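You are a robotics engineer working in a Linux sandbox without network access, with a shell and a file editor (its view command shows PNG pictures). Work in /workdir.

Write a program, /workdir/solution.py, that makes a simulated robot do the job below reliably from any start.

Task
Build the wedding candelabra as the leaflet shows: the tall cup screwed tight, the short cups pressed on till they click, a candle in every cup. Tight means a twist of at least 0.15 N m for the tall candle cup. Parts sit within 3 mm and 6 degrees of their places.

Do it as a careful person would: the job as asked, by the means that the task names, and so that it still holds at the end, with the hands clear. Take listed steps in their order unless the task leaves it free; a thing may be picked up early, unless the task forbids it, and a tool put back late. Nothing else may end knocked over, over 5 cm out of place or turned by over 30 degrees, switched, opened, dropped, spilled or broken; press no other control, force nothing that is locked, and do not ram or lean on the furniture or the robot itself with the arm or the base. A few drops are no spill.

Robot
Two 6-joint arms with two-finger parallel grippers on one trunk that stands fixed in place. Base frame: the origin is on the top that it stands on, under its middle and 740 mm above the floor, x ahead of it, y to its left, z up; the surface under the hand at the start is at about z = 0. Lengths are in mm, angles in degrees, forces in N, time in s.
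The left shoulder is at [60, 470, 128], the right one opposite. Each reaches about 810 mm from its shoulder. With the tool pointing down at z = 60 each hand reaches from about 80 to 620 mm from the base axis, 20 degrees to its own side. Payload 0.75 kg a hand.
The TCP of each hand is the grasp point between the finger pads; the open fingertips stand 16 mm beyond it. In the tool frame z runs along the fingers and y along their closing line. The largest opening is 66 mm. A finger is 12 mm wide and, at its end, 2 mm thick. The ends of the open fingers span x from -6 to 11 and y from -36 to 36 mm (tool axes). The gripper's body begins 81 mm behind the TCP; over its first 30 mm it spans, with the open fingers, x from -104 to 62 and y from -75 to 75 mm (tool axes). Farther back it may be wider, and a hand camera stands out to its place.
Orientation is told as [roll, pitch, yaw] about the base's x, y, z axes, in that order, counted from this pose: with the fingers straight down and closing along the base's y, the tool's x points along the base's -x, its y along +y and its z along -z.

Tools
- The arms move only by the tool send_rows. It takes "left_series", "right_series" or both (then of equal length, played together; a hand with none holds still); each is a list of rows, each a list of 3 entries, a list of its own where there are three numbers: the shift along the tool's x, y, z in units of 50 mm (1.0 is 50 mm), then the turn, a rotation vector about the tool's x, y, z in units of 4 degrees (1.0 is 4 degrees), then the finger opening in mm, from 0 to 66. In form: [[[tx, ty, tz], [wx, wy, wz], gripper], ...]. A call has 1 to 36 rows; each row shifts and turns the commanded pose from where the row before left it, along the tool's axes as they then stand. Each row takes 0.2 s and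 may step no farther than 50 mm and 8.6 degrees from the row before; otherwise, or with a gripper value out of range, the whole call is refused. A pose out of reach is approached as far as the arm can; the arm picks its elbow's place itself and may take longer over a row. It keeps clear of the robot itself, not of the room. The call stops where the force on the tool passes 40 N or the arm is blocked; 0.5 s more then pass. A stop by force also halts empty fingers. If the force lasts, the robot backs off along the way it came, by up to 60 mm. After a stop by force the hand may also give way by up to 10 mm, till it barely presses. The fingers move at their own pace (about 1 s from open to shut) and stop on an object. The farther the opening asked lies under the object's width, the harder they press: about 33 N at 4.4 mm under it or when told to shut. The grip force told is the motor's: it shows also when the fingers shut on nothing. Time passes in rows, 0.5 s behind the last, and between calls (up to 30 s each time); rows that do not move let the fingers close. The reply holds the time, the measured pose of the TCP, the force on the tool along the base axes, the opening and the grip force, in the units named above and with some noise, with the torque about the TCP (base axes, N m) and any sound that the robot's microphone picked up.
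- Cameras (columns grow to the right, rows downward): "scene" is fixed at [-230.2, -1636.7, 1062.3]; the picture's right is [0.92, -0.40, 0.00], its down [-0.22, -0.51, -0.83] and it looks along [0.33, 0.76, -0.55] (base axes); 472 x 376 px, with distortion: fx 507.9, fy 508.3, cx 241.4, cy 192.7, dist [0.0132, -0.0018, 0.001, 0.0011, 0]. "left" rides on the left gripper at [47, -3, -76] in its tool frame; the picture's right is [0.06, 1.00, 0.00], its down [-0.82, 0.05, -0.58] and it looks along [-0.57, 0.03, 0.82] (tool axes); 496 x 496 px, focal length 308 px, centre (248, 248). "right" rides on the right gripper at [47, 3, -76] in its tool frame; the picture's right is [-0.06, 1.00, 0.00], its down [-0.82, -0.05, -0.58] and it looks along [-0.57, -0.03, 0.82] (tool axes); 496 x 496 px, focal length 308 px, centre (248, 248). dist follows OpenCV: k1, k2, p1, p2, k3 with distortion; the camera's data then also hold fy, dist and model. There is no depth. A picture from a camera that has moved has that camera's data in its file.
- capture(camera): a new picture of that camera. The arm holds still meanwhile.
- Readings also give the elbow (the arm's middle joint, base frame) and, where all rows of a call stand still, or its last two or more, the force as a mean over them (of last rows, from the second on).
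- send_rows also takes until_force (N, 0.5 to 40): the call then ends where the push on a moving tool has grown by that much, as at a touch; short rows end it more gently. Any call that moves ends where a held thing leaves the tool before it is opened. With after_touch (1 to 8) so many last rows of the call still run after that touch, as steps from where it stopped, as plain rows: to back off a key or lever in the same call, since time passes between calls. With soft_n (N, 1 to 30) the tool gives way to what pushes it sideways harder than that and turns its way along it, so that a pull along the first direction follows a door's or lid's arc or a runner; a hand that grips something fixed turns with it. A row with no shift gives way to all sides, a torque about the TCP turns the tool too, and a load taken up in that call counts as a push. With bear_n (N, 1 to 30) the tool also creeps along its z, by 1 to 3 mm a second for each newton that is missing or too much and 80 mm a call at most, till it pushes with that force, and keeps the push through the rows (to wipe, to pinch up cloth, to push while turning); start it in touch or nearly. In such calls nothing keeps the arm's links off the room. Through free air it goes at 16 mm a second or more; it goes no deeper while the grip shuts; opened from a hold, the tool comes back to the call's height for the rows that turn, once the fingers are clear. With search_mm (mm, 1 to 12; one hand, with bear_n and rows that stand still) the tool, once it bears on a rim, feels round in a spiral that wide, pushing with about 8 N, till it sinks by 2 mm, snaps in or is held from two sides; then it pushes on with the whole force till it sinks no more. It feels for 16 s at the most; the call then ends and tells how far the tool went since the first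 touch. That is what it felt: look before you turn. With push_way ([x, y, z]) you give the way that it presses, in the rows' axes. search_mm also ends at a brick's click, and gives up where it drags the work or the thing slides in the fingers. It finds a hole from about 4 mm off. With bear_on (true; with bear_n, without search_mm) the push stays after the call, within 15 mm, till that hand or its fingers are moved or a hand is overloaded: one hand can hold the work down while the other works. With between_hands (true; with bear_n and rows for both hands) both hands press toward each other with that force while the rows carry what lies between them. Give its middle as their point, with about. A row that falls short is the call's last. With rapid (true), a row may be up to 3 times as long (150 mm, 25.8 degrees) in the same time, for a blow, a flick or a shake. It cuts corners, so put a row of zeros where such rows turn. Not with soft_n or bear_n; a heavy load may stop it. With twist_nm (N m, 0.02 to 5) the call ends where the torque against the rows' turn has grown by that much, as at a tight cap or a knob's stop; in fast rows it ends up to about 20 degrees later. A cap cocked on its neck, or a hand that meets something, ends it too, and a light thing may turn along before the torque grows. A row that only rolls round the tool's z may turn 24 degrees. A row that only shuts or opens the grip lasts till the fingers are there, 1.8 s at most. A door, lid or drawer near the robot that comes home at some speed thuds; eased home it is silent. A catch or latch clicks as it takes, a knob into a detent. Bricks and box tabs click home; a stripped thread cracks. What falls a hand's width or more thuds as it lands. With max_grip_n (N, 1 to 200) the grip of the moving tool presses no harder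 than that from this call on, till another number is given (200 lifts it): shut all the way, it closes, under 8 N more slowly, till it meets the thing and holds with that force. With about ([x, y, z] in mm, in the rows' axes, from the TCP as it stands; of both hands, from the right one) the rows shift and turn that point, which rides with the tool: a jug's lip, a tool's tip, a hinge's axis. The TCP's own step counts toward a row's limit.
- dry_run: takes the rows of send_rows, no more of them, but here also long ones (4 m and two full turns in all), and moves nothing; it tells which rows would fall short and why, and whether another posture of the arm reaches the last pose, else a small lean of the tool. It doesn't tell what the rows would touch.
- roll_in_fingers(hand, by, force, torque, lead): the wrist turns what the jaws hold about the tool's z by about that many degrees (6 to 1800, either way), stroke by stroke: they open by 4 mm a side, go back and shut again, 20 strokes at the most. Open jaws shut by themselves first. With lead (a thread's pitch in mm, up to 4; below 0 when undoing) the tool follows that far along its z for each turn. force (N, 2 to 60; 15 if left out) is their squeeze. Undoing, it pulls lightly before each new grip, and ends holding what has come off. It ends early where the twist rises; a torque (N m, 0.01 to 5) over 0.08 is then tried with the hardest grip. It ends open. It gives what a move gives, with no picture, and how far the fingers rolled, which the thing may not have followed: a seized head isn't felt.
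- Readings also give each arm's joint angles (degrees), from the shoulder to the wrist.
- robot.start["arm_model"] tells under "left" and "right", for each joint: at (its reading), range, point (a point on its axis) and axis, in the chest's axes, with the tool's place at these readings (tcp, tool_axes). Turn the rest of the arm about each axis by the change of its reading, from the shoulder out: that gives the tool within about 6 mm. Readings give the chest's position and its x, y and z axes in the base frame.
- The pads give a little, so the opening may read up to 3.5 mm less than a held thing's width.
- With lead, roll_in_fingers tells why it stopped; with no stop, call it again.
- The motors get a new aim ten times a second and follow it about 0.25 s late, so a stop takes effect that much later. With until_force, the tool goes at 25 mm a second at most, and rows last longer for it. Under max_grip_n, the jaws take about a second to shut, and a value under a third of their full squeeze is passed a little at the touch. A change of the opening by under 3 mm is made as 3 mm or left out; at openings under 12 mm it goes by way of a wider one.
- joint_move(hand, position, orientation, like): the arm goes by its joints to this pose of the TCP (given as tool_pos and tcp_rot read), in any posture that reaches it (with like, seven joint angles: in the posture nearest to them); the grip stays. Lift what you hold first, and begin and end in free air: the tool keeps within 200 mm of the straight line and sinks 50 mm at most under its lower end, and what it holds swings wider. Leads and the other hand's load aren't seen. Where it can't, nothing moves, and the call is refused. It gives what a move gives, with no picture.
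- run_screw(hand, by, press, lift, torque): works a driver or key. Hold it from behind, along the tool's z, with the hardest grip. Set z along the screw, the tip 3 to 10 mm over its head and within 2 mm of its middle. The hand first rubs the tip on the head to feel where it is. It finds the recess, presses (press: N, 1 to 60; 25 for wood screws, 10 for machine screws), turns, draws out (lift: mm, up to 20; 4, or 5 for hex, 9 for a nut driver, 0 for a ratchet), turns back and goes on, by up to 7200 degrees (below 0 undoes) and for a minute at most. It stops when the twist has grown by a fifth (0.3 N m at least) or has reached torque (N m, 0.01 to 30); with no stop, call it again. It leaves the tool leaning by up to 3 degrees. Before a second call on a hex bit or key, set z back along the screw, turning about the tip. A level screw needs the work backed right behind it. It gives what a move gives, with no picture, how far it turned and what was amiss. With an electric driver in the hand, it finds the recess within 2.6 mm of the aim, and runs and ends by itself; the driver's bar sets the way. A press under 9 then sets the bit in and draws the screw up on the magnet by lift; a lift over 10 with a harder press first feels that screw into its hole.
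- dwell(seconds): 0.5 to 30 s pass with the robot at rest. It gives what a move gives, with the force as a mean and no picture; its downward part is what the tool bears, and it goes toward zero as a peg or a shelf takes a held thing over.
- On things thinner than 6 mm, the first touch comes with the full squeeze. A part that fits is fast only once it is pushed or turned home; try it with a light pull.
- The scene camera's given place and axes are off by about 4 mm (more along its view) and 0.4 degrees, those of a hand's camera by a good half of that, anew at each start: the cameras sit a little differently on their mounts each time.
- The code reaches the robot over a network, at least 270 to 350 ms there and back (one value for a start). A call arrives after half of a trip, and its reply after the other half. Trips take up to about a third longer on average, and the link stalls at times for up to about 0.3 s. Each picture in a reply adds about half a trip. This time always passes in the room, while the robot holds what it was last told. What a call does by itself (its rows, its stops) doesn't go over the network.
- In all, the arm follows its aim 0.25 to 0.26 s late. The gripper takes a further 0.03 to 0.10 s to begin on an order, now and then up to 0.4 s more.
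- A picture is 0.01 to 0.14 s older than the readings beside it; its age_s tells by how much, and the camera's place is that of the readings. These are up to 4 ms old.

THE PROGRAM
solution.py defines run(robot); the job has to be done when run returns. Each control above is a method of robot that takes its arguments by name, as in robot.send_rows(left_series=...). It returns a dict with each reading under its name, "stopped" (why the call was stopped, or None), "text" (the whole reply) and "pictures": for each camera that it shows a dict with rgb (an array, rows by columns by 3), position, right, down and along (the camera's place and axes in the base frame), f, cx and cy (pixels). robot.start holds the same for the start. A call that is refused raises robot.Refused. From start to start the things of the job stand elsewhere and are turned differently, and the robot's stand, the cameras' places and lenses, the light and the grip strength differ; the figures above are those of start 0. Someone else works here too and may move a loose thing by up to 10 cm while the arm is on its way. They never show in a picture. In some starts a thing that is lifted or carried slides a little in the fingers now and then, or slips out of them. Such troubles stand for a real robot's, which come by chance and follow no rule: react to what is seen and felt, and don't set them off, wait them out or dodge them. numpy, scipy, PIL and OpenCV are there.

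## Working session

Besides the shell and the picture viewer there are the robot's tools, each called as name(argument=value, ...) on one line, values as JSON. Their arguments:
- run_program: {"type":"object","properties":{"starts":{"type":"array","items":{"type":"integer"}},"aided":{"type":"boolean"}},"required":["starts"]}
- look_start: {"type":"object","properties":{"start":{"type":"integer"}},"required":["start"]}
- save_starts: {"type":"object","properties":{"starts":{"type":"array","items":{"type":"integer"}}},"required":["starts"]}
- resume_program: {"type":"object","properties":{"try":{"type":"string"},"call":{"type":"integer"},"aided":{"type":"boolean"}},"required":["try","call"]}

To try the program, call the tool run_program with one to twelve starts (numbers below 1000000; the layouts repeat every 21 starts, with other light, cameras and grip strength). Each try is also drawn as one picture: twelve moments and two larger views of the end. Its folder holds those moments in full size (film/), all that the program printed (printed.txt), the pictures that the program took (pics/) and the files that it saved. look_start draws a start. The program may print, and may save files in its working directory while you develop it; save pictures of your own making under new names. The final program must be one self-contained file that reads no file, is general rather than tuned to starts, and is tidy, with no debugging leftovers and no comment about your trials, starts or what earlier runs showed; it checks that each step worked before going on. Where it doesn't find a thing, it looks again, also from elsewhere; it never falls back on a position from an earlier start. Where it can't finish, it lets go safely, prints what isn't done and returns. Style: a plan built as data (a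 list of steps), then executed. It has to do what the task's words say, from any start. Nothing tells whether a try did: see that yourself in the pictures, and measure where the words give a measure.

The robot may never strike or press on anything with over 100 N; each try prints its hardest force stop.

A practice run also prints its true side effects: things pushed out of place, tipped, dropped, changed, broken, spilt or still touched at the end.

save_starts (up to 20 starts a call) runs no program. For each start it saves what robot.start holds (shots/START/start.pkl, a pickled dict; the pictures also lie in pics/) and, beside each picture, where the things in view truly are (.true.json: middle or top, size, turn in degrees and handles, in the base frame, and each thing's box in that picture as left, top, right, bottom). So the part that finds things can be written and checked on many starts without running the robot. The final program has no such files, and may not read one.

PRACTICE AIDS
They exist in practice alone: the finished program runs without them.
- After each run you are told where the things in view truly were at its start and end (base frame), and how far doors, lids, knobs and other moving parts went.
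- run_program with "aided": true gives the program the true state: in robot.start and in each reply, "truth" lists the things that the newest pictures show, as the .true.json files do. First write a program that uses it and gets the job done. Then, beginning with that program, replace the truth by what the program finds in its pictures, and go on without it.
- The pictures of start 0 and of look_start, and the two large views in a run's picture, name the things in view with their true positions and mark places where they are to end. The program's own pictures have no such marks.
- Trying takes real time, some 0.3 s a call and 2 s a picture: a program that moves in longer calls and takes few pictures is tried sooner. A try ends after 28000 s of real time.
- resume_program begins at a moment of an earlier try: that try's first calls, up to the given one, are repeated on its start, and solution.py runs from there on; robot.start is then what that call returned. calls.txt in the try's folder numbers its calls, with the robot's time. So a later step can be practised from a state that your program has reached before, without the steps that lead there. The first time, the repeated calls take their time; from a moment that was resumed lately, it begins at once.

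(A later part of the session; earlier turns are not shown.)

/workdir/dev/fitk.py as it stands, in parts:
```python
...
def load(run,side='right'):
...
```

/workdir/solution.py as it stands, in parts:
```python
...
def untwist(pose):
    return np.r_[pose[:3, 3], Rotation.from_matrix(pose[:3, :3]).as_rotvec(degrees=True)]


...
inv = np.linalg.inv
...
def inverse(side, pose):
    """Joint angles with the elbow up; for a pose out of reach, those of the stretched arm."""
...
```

run_program(starts=[0,1,3,11,13,16,18], aided=true)

```text
start 0: the program ran to its end; ended at 200 s after 158 calls; force stops 0; side effects: none; picture: runs/008_start0/film.png
truly, at the start (base frame, mm): marble plinth middle [360.0, -330.0, 58.0], turned -90.0 degrees; rose ring middle [455.0, -515.0, 19.0], turned -90.0 degrees; candelabra column middle [386.0, -714.0, 28.0], turned -175.0 degrees; candelabra crosspiece middle [266.0, -525.0, 18.0], turned -42.0 degrees; drip dish middle [326.0, -215.0, 7.0], turned -122.0 degrees; drip dish middle [236.0, -39.0, 7.0], turned 98.0 degrees; drip dish middle [335.0, -96.0, 7.0], turned -129.0 degrees; drip dish middle [187.0, -331.0, 7.0], turned 112.0 degrees; dinner candle middle [445.0, -205.0, 63.0], turned -90.0 degrees; dinner candle middle [445.0, -155.0, 63.0], turned -90.0 degrees; dinner candle middle [445.0, -105.0, 63.0], turned -90.0 degrees; dinner candle middle [445.0, -55.0, 63.0], turned -90.0 degrees; dinner candle middle [445.0, -5.0, 63.0], turned -90.0 degrees; tall candle cup middle [72.0, -632.0, 30.0], turned 158.0 degrees; short candle cup middle [136.0, -176.0, 20.0], turned -161.0 degrees; short candle cup middle [483.0, -268.0, 20.0], turned -6.0 degrees
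truly, at the end (base frame, mm): marble plinth middle [360.0, -330.0, 58.0], turned -90.0 degrees; rose ring middle [455.0, -515.0, 19.0], turned -90.0 degrees; candelabra column middle [386.0, -714.0, 28.0], turned -175.0 degrees; candelabra crosspiece middle [266.0, -525.0, 18.0], turned -42.0 degrees; drip dish middle [326.0, -215.0, 7.0], turned -122.0 degrees; drip dish middle [236.0, -39.0, 7.0], turned 98.0 degrees; drip dish middle [335.0, -96.0, 7.0], turned -129.0 degrees; drip dish middle [187.0, -331.0, 7.0], turned 112.0 degrees; dinner candle middle [445.0, -205.0, 63.0], turned -90.0 degrees; dinner candle middle [445.0, -155.0, 63.0], turned -90.0 degrees; dinner candle middle [445.0, -105.0, 63.0], turned -90.0 degrees; dinner candle middle [445.0, -55.0, 63.0], turned -90.0 degrees; dinner candle middle [445.0, -5.0, 63.0], turned -90.0 degrees; tall candle cup middle [72.0, -632.0, 30.0], turned 158.0 degrees; short candle cup middle [136.0, -176.0, 20.0], turned -161.0 degrees; short candle cup middle [483.0, -268.0, 20.0], turned -6.0 degrees

start 1: the program ran to its end; ended at 201 s after 158 calls; force stops 0; side effects: none; picture: runs/008_start1/film.png
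truly, at the start (base frame, mm): marble plinth middle [368.0, -121.0, 58.0], turned -86.0 degrees; rose ring middle [455.0, -315.0, 19.0], turned -90.0 degrees; candelabra column middle [280.0, -503.0, 28.0], turned 173.0 degrees; candelabra crosspiece middle [264.0, -326.0, 18.0], turned -52.0 degrees; drip dish middle [227.0, 62.0, 7.0], turned -94.0 degrees; drip dish middle [108.0, 58.0, 7.0], turned -57.0 degrees; drip dish middle [579.0, 132.0, 7.0], turned -54.0 degrees; drip dish middle [270.0, 145.0, 7.0], turned 107.0 degrees; dinner candle middle [408.0, 5.0, 63.0], turned -97.0 degrees; dinner candle middle [414.0, 55.0, 63.0], turned -97.0 degrees; dinner candle middle [420.0, 104.0, 63.0], turned -97.0 degrees; dinner candle middle [426.0, 154.0, 63.0], turned -97.0 degrees; dinner candle middle [432.0, 204.0, 63.0], turned -97.0 degrees; tall candle cup middle [488.0, -128.0, 30.0], turned 10.0 degrees; short candle cup middle [327.0, 0.0, 20.0], turned -76.0 degrees; short candle cup middle [260.0, -94.0, 20.0], turned 63.0 degrees
truly, at the end (base frame, mm): marble plinth middle [368.0, -121.0, 58.0], turned -86.0 degrees; rose ring middle [455.0, -315.0, 19.0], turned -90.0 degrees; candelabra column middle [280.0, -503.0, 28.0], turned 173.0 degrees; candelabra crosspiece middle [264.0, -326.0, 18.0], turned -52.0 degrees; drip dish middle [227.0, 62.0, 7.0], turned -94.0 degrees; drip dish middle [108.0, 58.0, 7.0], turned -57.0 degrees; drip dish middle [579.0, 132.0, 7.0], turned -54.0 degrees; drip dish middle [270.0, 145.0, 7.0], turned 107.0 degrees; dinner candle middle [408.0, 5.0, 63.0], turned -97.0 degrees; dinner candle middle [414.0, 55.0, 63.0], turned -97.0 degrees; dinner candle middle [420.0, 104.0, 63.0], turned -97.0 degrees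; dinner candle middle [426.0, 154.0, 63.0], turned -97.0 degrees; dinner candle middle [432.0, 204.0, 63.0], turned -97.0 degrees; tall candle cup middle [488.0, -128.0, 30.0], turned 10.0 degrees; short candle cup middle [327.0, 0.0, 20.0], turned -76.0 degrees; short candle cup middle [260.0, -94.0, 20.0], turned 63.0 degrees

start 3: the program ran to its end; ended at 199 s after 158 calls; force stops 0; side effects: none; picture: runs/008_start3/film.png
truly, at the start (base frame, mm): marble plinth middle [339.0, -169.0, 58.0], turned -85.0 degrees; rose ring middle [455.0, -365.0, 19.0], turned -90.0 degrees; candelabra column middle [441.0, -568.0, 28.0], turned 160.0 degrees; candelabra crosspiece middle [256.0, -388.0, 18.0], turned -32.0 degrees; drip dish middle [112.0, -135.0, 7.0], turned 36.0 degrees; drip dish middle [217.0, 73.0, 7.0], turned -164.0 degrees; drip dish middle [281.0, -37.0, 7.0], turned -80.0 degrees; drip dish middle [548.0, 99.0, 7.0], turned -76.0 degrees; dinner candle middle [421.0, -38.0, 63.0], turned -74.0 degrees; dinner candle middle [407.0, 10.0, 63.0], turned -74.0 degrees; dinner candle middle [393.0, 58.0, 63.0], turned -74.0 degrees; dinner candle middle [379.0, 106.0, 63.0], turned -74.0 degrees; dinner candle middle [365.0, 154.0, 63.0], turned -74.0 degrees; tall candle cup middle [180.0, -574.0, 30.0], turned 151.0 degrees; short candle cup middle [91.0, -210.0, 20.0], turned -56.0 degrees; short candle cup middle [486.0, -206.0, 20.0], turned -70.0 degrees
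truly, at the end (base frame, mm): marble plinth middle [339.0, -169.0, 58.0], turned -85.0 degrees; rose ring middle [455.0, -365.0, 19.0], turned -90.0 degrees; candelabra column middle [441.0, -568.0, 28.0], turned 160.0 degrees; candelabra crosspiece middle [256.0, -388.0, 18.0], turned -32.0 degrees; drip dish middle [112.0, -135.0, 7.0], turned 36.0 degrees; drip dish middle [217.0, 73.0, 7.0], turned -164.0 degrees; drip dish middle [281.0, -37.0, 7.0], turned -80.0 degrees; drip dish middle [548.0, 99.0, 7.0], turned -76.0 degrees; dinner candle middle [421.0, -38.0, 63.0], turned -74.0 degrees; dinner candle middle [407.0, 10.0, 63.0], turned -74.0 degrees; dinner candle middle [393.0, 58.0, 63.0], turned -74.0 degrees; dinner candle middle [379.0, 106.0, 63.0], turned -74.0 degrees; dinner candle middle [365.0, 154.0, 63.0], turned -74.0 degrees; tall candle cup middle [180.0, -574.0, 30.0], turned 151.0 degrees; short candle cup middle [91.0, -210.0, 20.0], turned -56.0 degrees; short candle cup middle [486.0, -206.0, 20.0], turned -70.0 degrees

start 11: the program ran to its end; ended at 199 s after 158 calls; force stops 0; side effects: none; picture: runs/008_start11/film.png
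truly, at the start (base frame, mm): marble plinth middle [409.0, -133.0, 58.0], turned -92.0 degrees; rose ring middle [429.0, -298.0, 19.0], turned 94.0 degrees; candelabra column middle [224.0, -415.0, 28.0], turned 59.0 degrees; candelabra crosspiece middle [212.0, -235.0, 18.0], turned -79.0 degrees; drip dish middle [144.0, 20.0, 7.0], turned 59.0 degrees; drip dish middle [155.0, 122.0, 7.0], turned 12.0 degrees; drip dish middle [235.0, 122.0, 7.0], turned -4.0 degrees; drip dish middle [319.0, 213.0, 7.0], turned -162.0 degrees; dinner candle middle [460.0, -11.0, 63.0], turned -77.0 degrees; dinner candle middle [449.0, 38.0, 63.0], turned -77.0 degrees; dinner candle middle [438.0, 87.0, 63.0], turned -77.0 degrees; dinner candle middle [427.0, 135.0, 63.0], turned -77.0 degrees; dinner candle middle [417.0, 184.0, 63.0], turned -77.0 degrees; tall candle cup middle [342.0, -442.0, 30.0], turned 162.0 degrees; short candle cup middle [291.0, -84.0, 20.0], turned 34.0 degrees; short candle cup middle [88.0, -58.0, 20.0], turned 67.0 degrees
truly, at the end (base frame, mm): marble plinth middle [409.0, -133.0, 58.0], turned -92.0 degrees; rose ring middle [429.0, -298.0, 19.0], turned 94.0 degrees; candelabra column middle [224.0, -415.0, 28.0], turned 59.0 degrees; candelabra crosspiece middle [212.0, -235.0, 18.0], turned -79.0 degrees; drip dish middle [144.0, 20.0, 7.0], turned 59.0 degrees; drip dish middle [155.0, 122.0, 7.0], turned 12.0 degrees; drip dish middle [235.0, 122.0, 7.0], turned -4.0 degrees; drip dish middle [319.0, 213.0, 7.0], turned -162.0 degrees; dinner candle middle [460.0, -11.0, 63.0], turned -77.0 degrees; dinner candle middle [449.0, 38.0, 63.0], turned -77.0 degrees; dinner candle middle [438.0, 87.0, 63.0], turned -77.0 degrees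; dinner candle middle [427.0, 135.0, 63.0], turned -77.0 degrees; dinner candle middle [417.0, 184.0, 63.0], turned -77.0 degrees; tall candle cup middle [342.0, -442.0, 30.0], turned 162.0 degrees; short candle cup middle [291.0, -84.0, 20.0], turned 34.0 degrees; short candle cup middle [88.0, -58.0, 20.0], turned 67.0 degrees

start 13: the program ran to its end; ended at 209 s after 158 calls; force stops 0; side effects: none; picture: runs/008_start13/film.png
truly, at the start (base frame, mm): marble plinth middle [360.0, -130.0, 58.0], turned -90.0 degrees; rose ring middle [455.0, -315.0, 19.0], turned -90.0 degrees; candelabra column middle [250.0, -21.0, 28.0], turned -169.0 degrees; candelabra crosspiece middle [283.0, -317.0, 18.0], turned -42.0 degrees; drip dish middle [239.0, 61.0, 7.0], turned 44.0 degrees; drip dish middle [240.0, 200.0, 7.0], turned -113.0 degrees; drip dish middle [352.0, 101.0, 7.0], turned 29.0 degrees; drip dish middle [479.0, -99.0, 7.0], turned -15.0 degrees; dinner candle middle [451.0, -5.0, 63.0], turned -99.0 degrees; dinner candle middle [459.0, 44.0, 63.0], turned -99.0 degrees; dinner candle middle [467.0, 93.0, 63.0], turned -99.0 degrees; dinner candle middle [476.0, 143.0, 63.0], turned -99.0 degrees; dinner candle middle [484.0, 192.0, 63.0], turned -99.0 degrees; short candle cup middle [330.0, -17.0, 20.0], turned -4.0 degrees; short candle cup middle [380.0, -20.0, 20.0], turned -174.0 degrees; short candle cup middle [483.0, -199.0, 20.0], turned -154.0 degrees
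truly, at the end (base frame, mm): marble plinth middle [360.0, -130.0, 58.0], turned -90.0 degrees; rose ring middle [455.0, -315.0, 19.0], turned -90.0 degrees; candelabra column middle [250.0, -21.0, 28.0], turned -169.0 degrees; candelabra crosspiece middle [283.0, -317.0, 18.0], turned -42.0 degrees; drip dish middle [239.0, 61.0, 7.0], turned 44.0 degrees; drip dish middle [240.0, 200.0, 7.0], turned -113.0 degrees; drip dish middle [352.0, 101.0, 7.0], turned 29.0 degrees; drip dish middle [479.0, -99.0, 7.0], turned -15.0 degrees; dinner candle middle [451.0, -5.0, 63.0], turned -99.0 degrees; dinner candle middle [459.0, 44.0, 63.0], turned -99.0 degrees; dinner candle middle [467.0, 93.0, 63.0], turned -99.0 degrees; dinner candle middle [476.0, 143.0, 63.0], turned -99.0 degrees; dinner candle middle [484.0, 192.0, 63.0], turned -99.0 degrees; tall candle cup middle [351.0, -533.0, 30.0], turned 130.0 degrees; short candle cup middle [330.0, -17.0, 20.0], turned -4.0 degrees; short candle cup middle [380.0, -20.0, 20.0], turned -174.0 degrees

start 16: the program ran to its end; ended at 206 s after 158 calls; force stops 0; side effects: none; picture: runs/008_start16/film.png
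truly, at the start (base frame, mm): marble plinth middle [349.0, -121.0, 58.0], turned -86.0 degrees; rose ring middle [455.0, -315.0, 19.0], turned -90.0 degrees; candelabra column middle [467.0, -529.0, 28.0], turned 106.0 degrees; candelabra crosspiece middle [263.0, -304.0, 18.0], turned -20.0 degrees; drip dish middle [158.0, -77.0, 7.0], turned -119.0 degrees; drip dish middle [139.0, 222.0, 7.0], turned -110.0 degrees; drip dish middle [581.0, 176.0, 7.0], turned -66.0 degrees; drip dish middle [252.0, 50.0, 7.0], turned 118.0 degrees; dinner candle middle [418.0, 22.0, 63.0], turned -68.0 degrees; dinner candle middle [400.0, 68.0, 63.0], turned -68.0 degrees; dinner candle middle [382.0, 115.0, 63.0], turned -68.0 degrees; dinner candle middle [363.0, 161.0, 63.0], turned -68.0 degrees; dinner candle middle [345.0, 208.0, 63.0], turned -68.0 degrees; tall candle cup middle [258.0, -497.0, 30.0], turned 45.0 degrees; short candle cup middle [232.0, -139.0, 20.0], turned 40.0 degrees; short candle cup middle [484.0, -134.0, 20.0], turned -115.0 degrees
truly, at the end (base frame, mm): marble plinth middle [349.0, -121.0, 58.0], turned -86.0 degrees; rose ring middle [455.0, -315.0, 19.0], turned -90.0 degrees; candelabra column middle [467.0, -529.0, 28.0], turned 106.0 degrees; candelabra crosspiece middle [263.0, -304.0, 18.0], turned -20.0 degrees; drip dish middle [158.0, -77.0, 7.0], turned -119.0 degrees; drip dish middle [139.0, 222.0, 7.0], turned -110.0 degrees; drip dish middle [581.0, 176.0, 7.0], turned -66.0 degrees; drip dish middle [252.0, 50.0, 7.0], turned 118.0 degrees; dinner candle middle [418.0, 22.0, 63.0], turned -68.0 degrees; dinner candle middle [400.0, 68.0, 63.0], turned -68.0 degrees; dinner candle middle [382.0, 115.0, 63.0], turned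 -68.0 degrees; dinner candle middle [363.0, 161.0, 63.0], turned -68.0 degrees; dinner candle middle [345.0, 208.0, 63.0], turned -68.0 degrees; tall candle cup middle [258.0, -497.0, 30.0], turned 45.0 degrees; short candle cup middle [232.0, -139.0, 20.0], turned 40.0 degrees; short candle cup middle [484.0, -134.0, 20.0], turned -115.0 degrees
left stopped in row 9 (left hand): the arm was blocked; the commanded pose is now the measured one

start 18: the program ran to its end; ended at 200 s after 158 calls; force stops 0; side effects: none; picture: runs/008_start18/film.png
truly, at the start (base frame, mm): marble plinth middle [325.0, -140.0, 58.0], turned -98.0 degrees; rose ring middle [345.0, -340.0, 19.0], turned -88.0 degrees; candelabra column middle [444.0, -490.0, 28.0], turned -156.0 degrees; candelabra crosspiece middle [105.0, -251.0, 18.0], turned -102.0 degrees; drip dish middle [222.0, 92.0, 7.0], turned 7.0 degrees; drip dish middle [33.0, 155.0, 7.0], turned 44.0 degrees; drip dish middle [484.0, 158.0, 7.0], turned -80.0 degrees; drip dish middle [193.0, 189.0, 7.0], turned 95.0 degrees; dinner candle middle [361.0, 1.0, 63.0], turned -97.0 degrees; dinner candle middle [367.0, 50.0, 63.0], turned -97.0 degrees; dinner candle middle [373.0, 100.0, 63.0], turned -97.0 degrees; dinner candle middle [379.0, 150.0, 63.0], turned -97.0 degrees; dinner candle middle [385.0, 199.0, 63.0], turned -97.0 degrees; tall candle cup middle [433.0, -119.0, 30.0], turned -155.0 degrees; short candle cup middle [102.0, -77.0, 20.0], turned 41.0 degrees; short candle cup middle [261.0, -13.0, 20.0], turned 179.0 degrees
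truly, at the end (base frame, mm): marble plinth middle [325.0, -140.0, 58.0], turned -98.0 degrees; rose ring middle [345.0, -340.0, 19.0], turned -88.0 degrees; candelabra column middle [444.0, -490.0, 28.0], turned -156.0 degrees; candelabra crosspiece middle [105.0, -251.0, 18.0], turned -102.0 degrees; drip dish middle [222.0, 92.0, 7.0], turned 7.0 degrees; drip dish middle [33.0, 155.0, 7.0], turned 44.0 degrees; drip dish middle [484.0, 158.0, 7.0], turned -80.0 degrees; drip dish middle [193.0, 189.0, 7.0], turned 95.0 degrees; dinner candle middle [361.0, 1.0, 63.0], turned -97.0 degrees; dinner candle middle [367.0, 50.0, 63.0], turned -97.0 degrees; dinner candle middle [373.0, 100.0, 63.0], turned -97.0 degrees; dinner candle middle [379.0, 150.0, 63.0], turned -97.0 degrees; dinner candle middle [385.0, 199.0, 63.0], turned -97.0 degrees; tall candle cup middle [433.0, -119.0, 30.0], turned -155.0 degrees; short candle cup middle [102.0, -77.0, 20.0], turned 41.0 degrees; short candle cup middle [261.0, -13.0, 20.0], turned 179.0 degrees
```

```bash
cd /workdir
python3 - <<'E'
exec(open('solution.py').read())
np.set_printoptions(suppress=True,precision=1,linewidth=200)
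D=pickle.load(open('runs/008_start16/log.pkl','rb'))
for t,s,p,r in D['log']:
    if s=='left' and t.startswith('orbit'): print(t,r['left_tool_pos'],r['left_tcp_rot'],r['left_joint angles'],r['stopped'])
for st in(0,):
  D=pickle.load(open(f'runs/008_start{st}/log.pkl','rb'))
  for t,c,m,g,clk,F in D['servo'][:48]:
    e=untwist(inv(g)@m);l=untwist(inv(m)@c)
    print(t,clk,'err',e,'lag',l,np.degrees(inverse('right',c)-inverse('right',m)).round(1))
E
```

```text
orbit [244.7, 92.3, 265.9] [0.3, -33.9, -64.1] [64.1, -9.5, 0.0, 99.9, -0.4, 55.7, 0.1] None
orbit [138.3, 83.3, 272.3] [0.8, -40.3, -44.4] [93.0, -11.5, 0.0, 103.2, -33.4, 63.9, 57.3] None
orbit [315.1, 172.2, 276.5] [0.2, -40.6, -84.3] [34.9, -12.3, 0.0, 103.3, 33.1, 63.9, -57.5] None
orbit [163.4, 257.0, 285.0] [0.4, -48.2, -64.5] [64.5, -53.4, 0.0, 131.2, -0.5, 54.0, 0.2] None
orbit [91.6, 176.0, 295.3] [0.4, -45.7, -49.3] [108.5, -30.9, 0.0, 117.3, -40.6, 71.5, 64.8] None
orbit [270.8, 266.5, 296.5] [0.8, -45.7, -79.5] [19.2, -31.6, 0.0, 117.5, 40.3, 71.6, -65.3] None
orbit2 [123.1, 269.9, 240.3] [0.5, -6.0, -72.4] [73.0, -32.3, 0.0, 117.4, -0.6, 89.0, 0.6] None
orbit2 [72.6, 239.5, 234.9] [-0.3, -10.8, -12.6] [96.1, -25.9, 0.0, 114.5, -10.6, 89.8, 83.3] None
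orbit2 [1.4, 345.3, 240.6] [0.4, -31.2, -42.9] [157.8, -41.3, 0.0, 127.7, -29.1, 106.1, 109.8] None
orbit2 [168.7, 401.4, 241.8] [2.1, -30.4, -100.7] [165.1, -92.8, 0.0, 129.3, -35.5, 125.7, 39.3] None
orbit2 [168.6, 400.5, 242.2] [1.8, -30.5, -100.9] [165.6, -93.0, 0.0, 129.2, -35.5, 125.8, 39.4] None
orbit2 [158.0, 422.7, 230.4] [-28.1, -27.1, -53.2] [149.7, -100.1, 0.0, 132.5, -30.1, 115.9, 68.4] stopped in row 9 (left hand): the arm was blocked; the commanded pose is now the measured one
orbit2 [95.0, 379.8, 241.0] [-9.8, -27.2, -53.3] [165.8, -73.6, 0.0, 134.5, -32.3, 116.1, 94.8] None
arrive 141.9 err [ 98.3  76.  -36.6   2.4  -3.6 -41.1] lag [ -22.2 -119.4   45.    -2.4    3.6   41.1] [-13.3  20.7 -20.8   1.9   4.   28. ]
servo 144.0 err [ 1.6  0.8  2.  -0.  -0.4 -0.3] lag [ -22.9 -120.3   43.1   -2.3    4.    41.4] [-15.4  11.6 -10.1   2.7   2.2  26.3]
servo 145.2 err [-1.2  0.3 -0.5 -0.1  0.2  0.1] lag [ -22.2 -121.6   43.3   -2.6    3.8   41.3] [-15.5  11.1  -9.3   2.8   1.7  26.1]
servo 146.2 err [-2.3 -0.8  2.7 -0.1  0.2  0.4] lag [ -20.5 -119.8   40.6   -2.4    3.7   40.9] [-15.3  10.5  -8.8   2.6   1.7  25.9]
servo 147.3 err [-1.2 -1.1  4.9 -0.   0.6  0.2] lag [ -20.3 -117.6   35.6   -2.5    3.1   40.7] [-15.1  10.   -9.    2.6   1.8  26. ]
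servo 148.3 err [-1.1 -1.   5.2  0.   0.6 -0. ] lag [ -19.9 -116.4   30.3   -2.3    2.6   40.7] [-14.8   9.6  -9.3   2.3   2.   26.2]
servo 149.3 err [ 1.  -0.1  1.8 -0.1  0.6 -0.1] lag [ -21.7 -116.1   28.2   -2.     2.    40.8] [-14.6   9.5  -9.5   2.    1.7  26.5]
servo 150.3 err [ 0.7  0.4 -0.4 -0.1  0.1 -0.1] lag [ -22.  -117.2   28.8   -1.5    1.9   40.9] [-14.6   9.7  -9.7   1.6   1.7  26.5]
servo 151.4 err [ 0.7  0.4 -0.8 -0.1  0.  -0.1] lag [ -22.3 -118.    29.7   -1.3    1.9   41. ] [-14.6   9.8  -9.7   1.5   1.7  26.6]
servo 152.4 err [ 0.4 -0.6 -1.   0.2 -0.1 -0.1] lag [ -22.2 -117.6   31.4   -1.5    2.2   41.1] [-14.7   9.9  -9.7   1.7   1.7  26.7]
servo 153.4 err [-0.3  0.  -1.6  0.2 -0.4  0.1] lag [ -22.3 -117.9   33.1   -1.6    2.5   41. ] [-14.8  10.1  -9.7   1.9   1.8  26.5]
dwell 155.2 err [-0.4  0.3 -2.   0.2 -0.5  0.4] lag [ -22.8 -118.    33.5   -1.5    2.6   40.7] [-14.8  10.2  -9.7   1.9   1.9  26.1]
dwell 157.1 err [-0.3  0.6 -2.4  0.2 -0.5  0.4] lag [ -22.9 -118.4   33.9   -1.5    2.6   40.7] [-14.9  10.2  -9.6   1.9   1.8  26.1]
dwell 158.8 err [-0.4  0.7 -2.8  0.3 -0.6  0.4] lag [ -22.8 -118.4   34.6   -1.6    2.7   40.7] [-14.9  10.2  -9.7   2.    1.9  26. ]
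down 159.9 err [-1.4  1.2 -3.6 -0.1 -0.8 -0.1] lag [ -19.7 -119.3   37.4   -1.7    3.2   40.8] [-15.1  10.2  -8.9   2.1   1.7  26. ]
down 160.9 err [ 1.1  0.4 -2.7 -0.2  0.  -0.1] lag [ -20.6 -118.3   39.5   -2.     3.2   40.9] [-15.   10.2  -8.4   2.3   1.2  26.1]
down 161.9 err [-0.1 -0.  -0.7 -0.1 -0.2 -0.1] lag [ -19.6 -118.4   40.6   -1.9    3.5   41. ] [-15.   10.3  -8.4   2.2   1.4  26.2]
down 163.0 err [ 0.1 -0.7 -0.8 -0.1 -0.1 -0.1] lag [ -19.6 -117.5   41.3   -1.9    3.7   41.1] [-14.9  10.4  -8.4   2.2   1.4  26.3]
down 164.0 err [ 0.2 -1.5 -0.2  0.3  0.   0.4] lag [ -21.1 -115.6   42.3   -2.2    3.8   40.7] [-14.9  10.5  -8.6   2.6   1.5  26. ]
down 165.1 err [ 0.1 -0.1  0.   0.2  0.1  0.2] lag [ -21.6 -115.9   42.    -2.5    3.6   40.5] [-15.   10.5  -8.5   2.7   1.2  25.7]
down 166.1 err [-0.3  1.2  1.8 -0.1  0.  -0.3] lag [ -20.1 -117.4   39.6   -2.3    3.4   40.8] [-15.   10.4  -8.6   2.6   1.4  25.9]
down 167.1 err [-0.2  0.9  0.9 -0.2  0.1 -0.3] lag [ -19.3 -117.8   38.5   -2.1    3.3   41.1] [-15.   10.1  -8.5   2.4   1.4  26.2]
down 168.2 err [ 0.   0.1 -0.7  0.   0.1 -0.1] lag [ -19.1 -117.3   39.6   -2.1    3.4   41.2] [-15.   10.   -8.2   2.3   1.2  26.3]
down 169.2 err [ 0.1 -0.4 -0.8  0.   0.2 -0.1] lag [ -19.  -116.7   40.4   -2.1    3.2   41.3] [-14.9   9.9  -7.7   2.3   0.8  26.4]
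arrive 172.5 err [-14.6  25.7 -32.1 -13.4  -3.7 -38.2] lag [ 31.3 -16.8  25.3  13.4   3.7  38.2] [  4.2  -1.6   7.4 -15.5  -8.3  46.7]
servo 174.5 err [ 0.1  1.6  1.5 -0.5 -0.3 -0.3] lag [ 31.4 -18.4  23.5  14.    3.8  38.5] [  4.4   2.    3.6 -13.5   3.8  48.6]
servo 175.8 err [1.4 0.1 1.3 0.  0.  0.1] lag [ 30.5 -17.9  22.2  13.8   4.1  38.4] [  4.3   2.2   3.2 -12.9   4.4  48. ]
servo 176.8 err [ 1.3  0.3  1.2  0.2 -0.  -0.1] lag [ 29.4 -18.6  21.1  13.6   4.1  38.5] [  4.    2.2   2.8 -12.7   4.6  47.7]
servo 177.8 err [ 0.9  0.7 -0.6  0.   0.1  0. ] lag [ 28.7 -20.   21.7  13.6   3.9  38.6] [  3.8   2.2   2.9 -12.7   4.3  47.4]
servo 178.8 err [ 0.4 -0.3 -1.2 -0.   0.  -0. ] lag [ 29.1 -20.2  22.6  13.7   3.9  38.5] [  3.8   2.2   3.1 -12.8   4.1  47.5]
servo 179.9 err [ 0.1 -0.3 -1.4 -0.  -0.1 -0. ] lag [ 29.2 -20.5  24.   13.7   4.   38.5] [  3.7   2.4   3.2 -12.8   3.9  47.5]
servo 180.9 err [-0.7 -0.4 -1.8 -0.  -0.3 -0. ] lag [ 30.  -20.5  25.7  13.7   4.3  38.5] [  3.7   2.6   3.3 -12.7   3.9  47.5]
servo 182.0 err [-1.7 -0.3 -1.5  0.  -0.6  0. ] lag [ 31.8 -20.2  27.   13.7   4.9  38.5] [  3.6   2.8   3.4 -12.5   4.1  47.4]
servo 183.0 err [-0.8 -0.2 -1.2  0.  -0.3  0.1] lag [ 32.1 -19.2  28.4  13.4   5.2  38.5] [  3.5   2.9   3.5 -12.    4.   47.1]
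servo 184.1 err [-0.8 -0.2 -0.7  0.  -0.2  0.1] lag [ 32.7 -18.8  29.2  13.2   5.4  38.5] [  3.4   2.9   3.6 -11.7   3.9  46.9]
dwell 185.8 err [-0.7 -0.2 -0.3 -0.  -0.1 -0. ] lag [ 32.6 -18.8  28.8  13.2   5.3  38.6] [  3.4   2.8   3.6 -11.8   3.9  47. ]
dwell 187.6 err [-0.5 -0.1  0.1 -0.  -0.1 -0. ] lag [ 32.4 -18.9  28.5  13.2   5.3  38.6] [  3.4   2.9   3.5 -11.8   4.   47. ]
dwell 189.5 err [-0.3  0.1  0.2 -0.   0.  -0. ] lag [ 32.1 -19.   28.4  13.2   5.2  38.6] [  3.4   2.8   3.5 -11.8   3.9  46.9]
down 190.5 err [-0.2  0.1 -1.2  0.   0.1  0. ] lag [ 32.5 -18.7  29.5  13.2   5.1  38.6] [  3.4   2.8   3.7 -11.8   3.5  47.1]
down 191.5 err [-0.9  0.  -0.9 -0.  -0.1 -0. ] lag [ 33.8 -18.7  30.1  13.3   5.2  38.6] [  3.5   2.8   3.9 -12.    3.5  47.4]
down 192.6 err [-0.6  0.2 -0.2  0.  -0.1  0.1] lag [ 34.6 -18.4  30.2  13.2   5.3  38.5] [  3.5   2.9   4.  -11.9   3.5  47.4]
down 193.6 err [ 0.3 -0.1  0.6  0.  -0.1  0.1] lag [ 34.5 -17.9  29.4  13.1   5.4  38.4] [  3.6   2.9   3.8 -11.9   3.8  47.5]
down 194.6 err [-0.3  0.2 -0.6 -0.1  0.1 -0.3] lag [ 35.  -17.9  30.1  13.1   5.3  38.7] [  3.6   2.8   4.  -12.    3.4  47.9]
down 195.7 err [ 0.7 -0.3 -0.3  0.1  0.3  0.2] lag [ 34.4 -17.6  30.4  13.    5.   38.5] [  3.6   2.9   4.1 -12.    3.2  47.9]
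down 196.7 err [-0.2  0.5  0.1 -0.1 -0.1 -0.1] lag [ 35.2 -18.4  30.   13.4   5.   38.6] [  3.7   2.9   4.  -12.5   3.4  48.4]
down 197.7 err [-0.3  0.6  0.3 -0.1 -0.2 -0.3] lag [ 36.1 -18.5  29.4  13.5   5.3  38.8] [  3.7   3.    3.8 -12.5   3.7  48.8]
down 198.7 err [ 0.3  0.1 -0.3 -0.  -0.1  0.2] lag [ 36.  -18.3  29.6  13.5   5.4  38.7] [  3.7   3.1   3.8 -12.4   3.8  48.7]
down 199.8 err [ 0.   0.   0.1 -0.  -0.1  0.2] lag [ 36.4 -18.4  29.4  13.4   5.5  38.5] [  3.6   3.2   3.7 -12.4   3.9  48.5]
```

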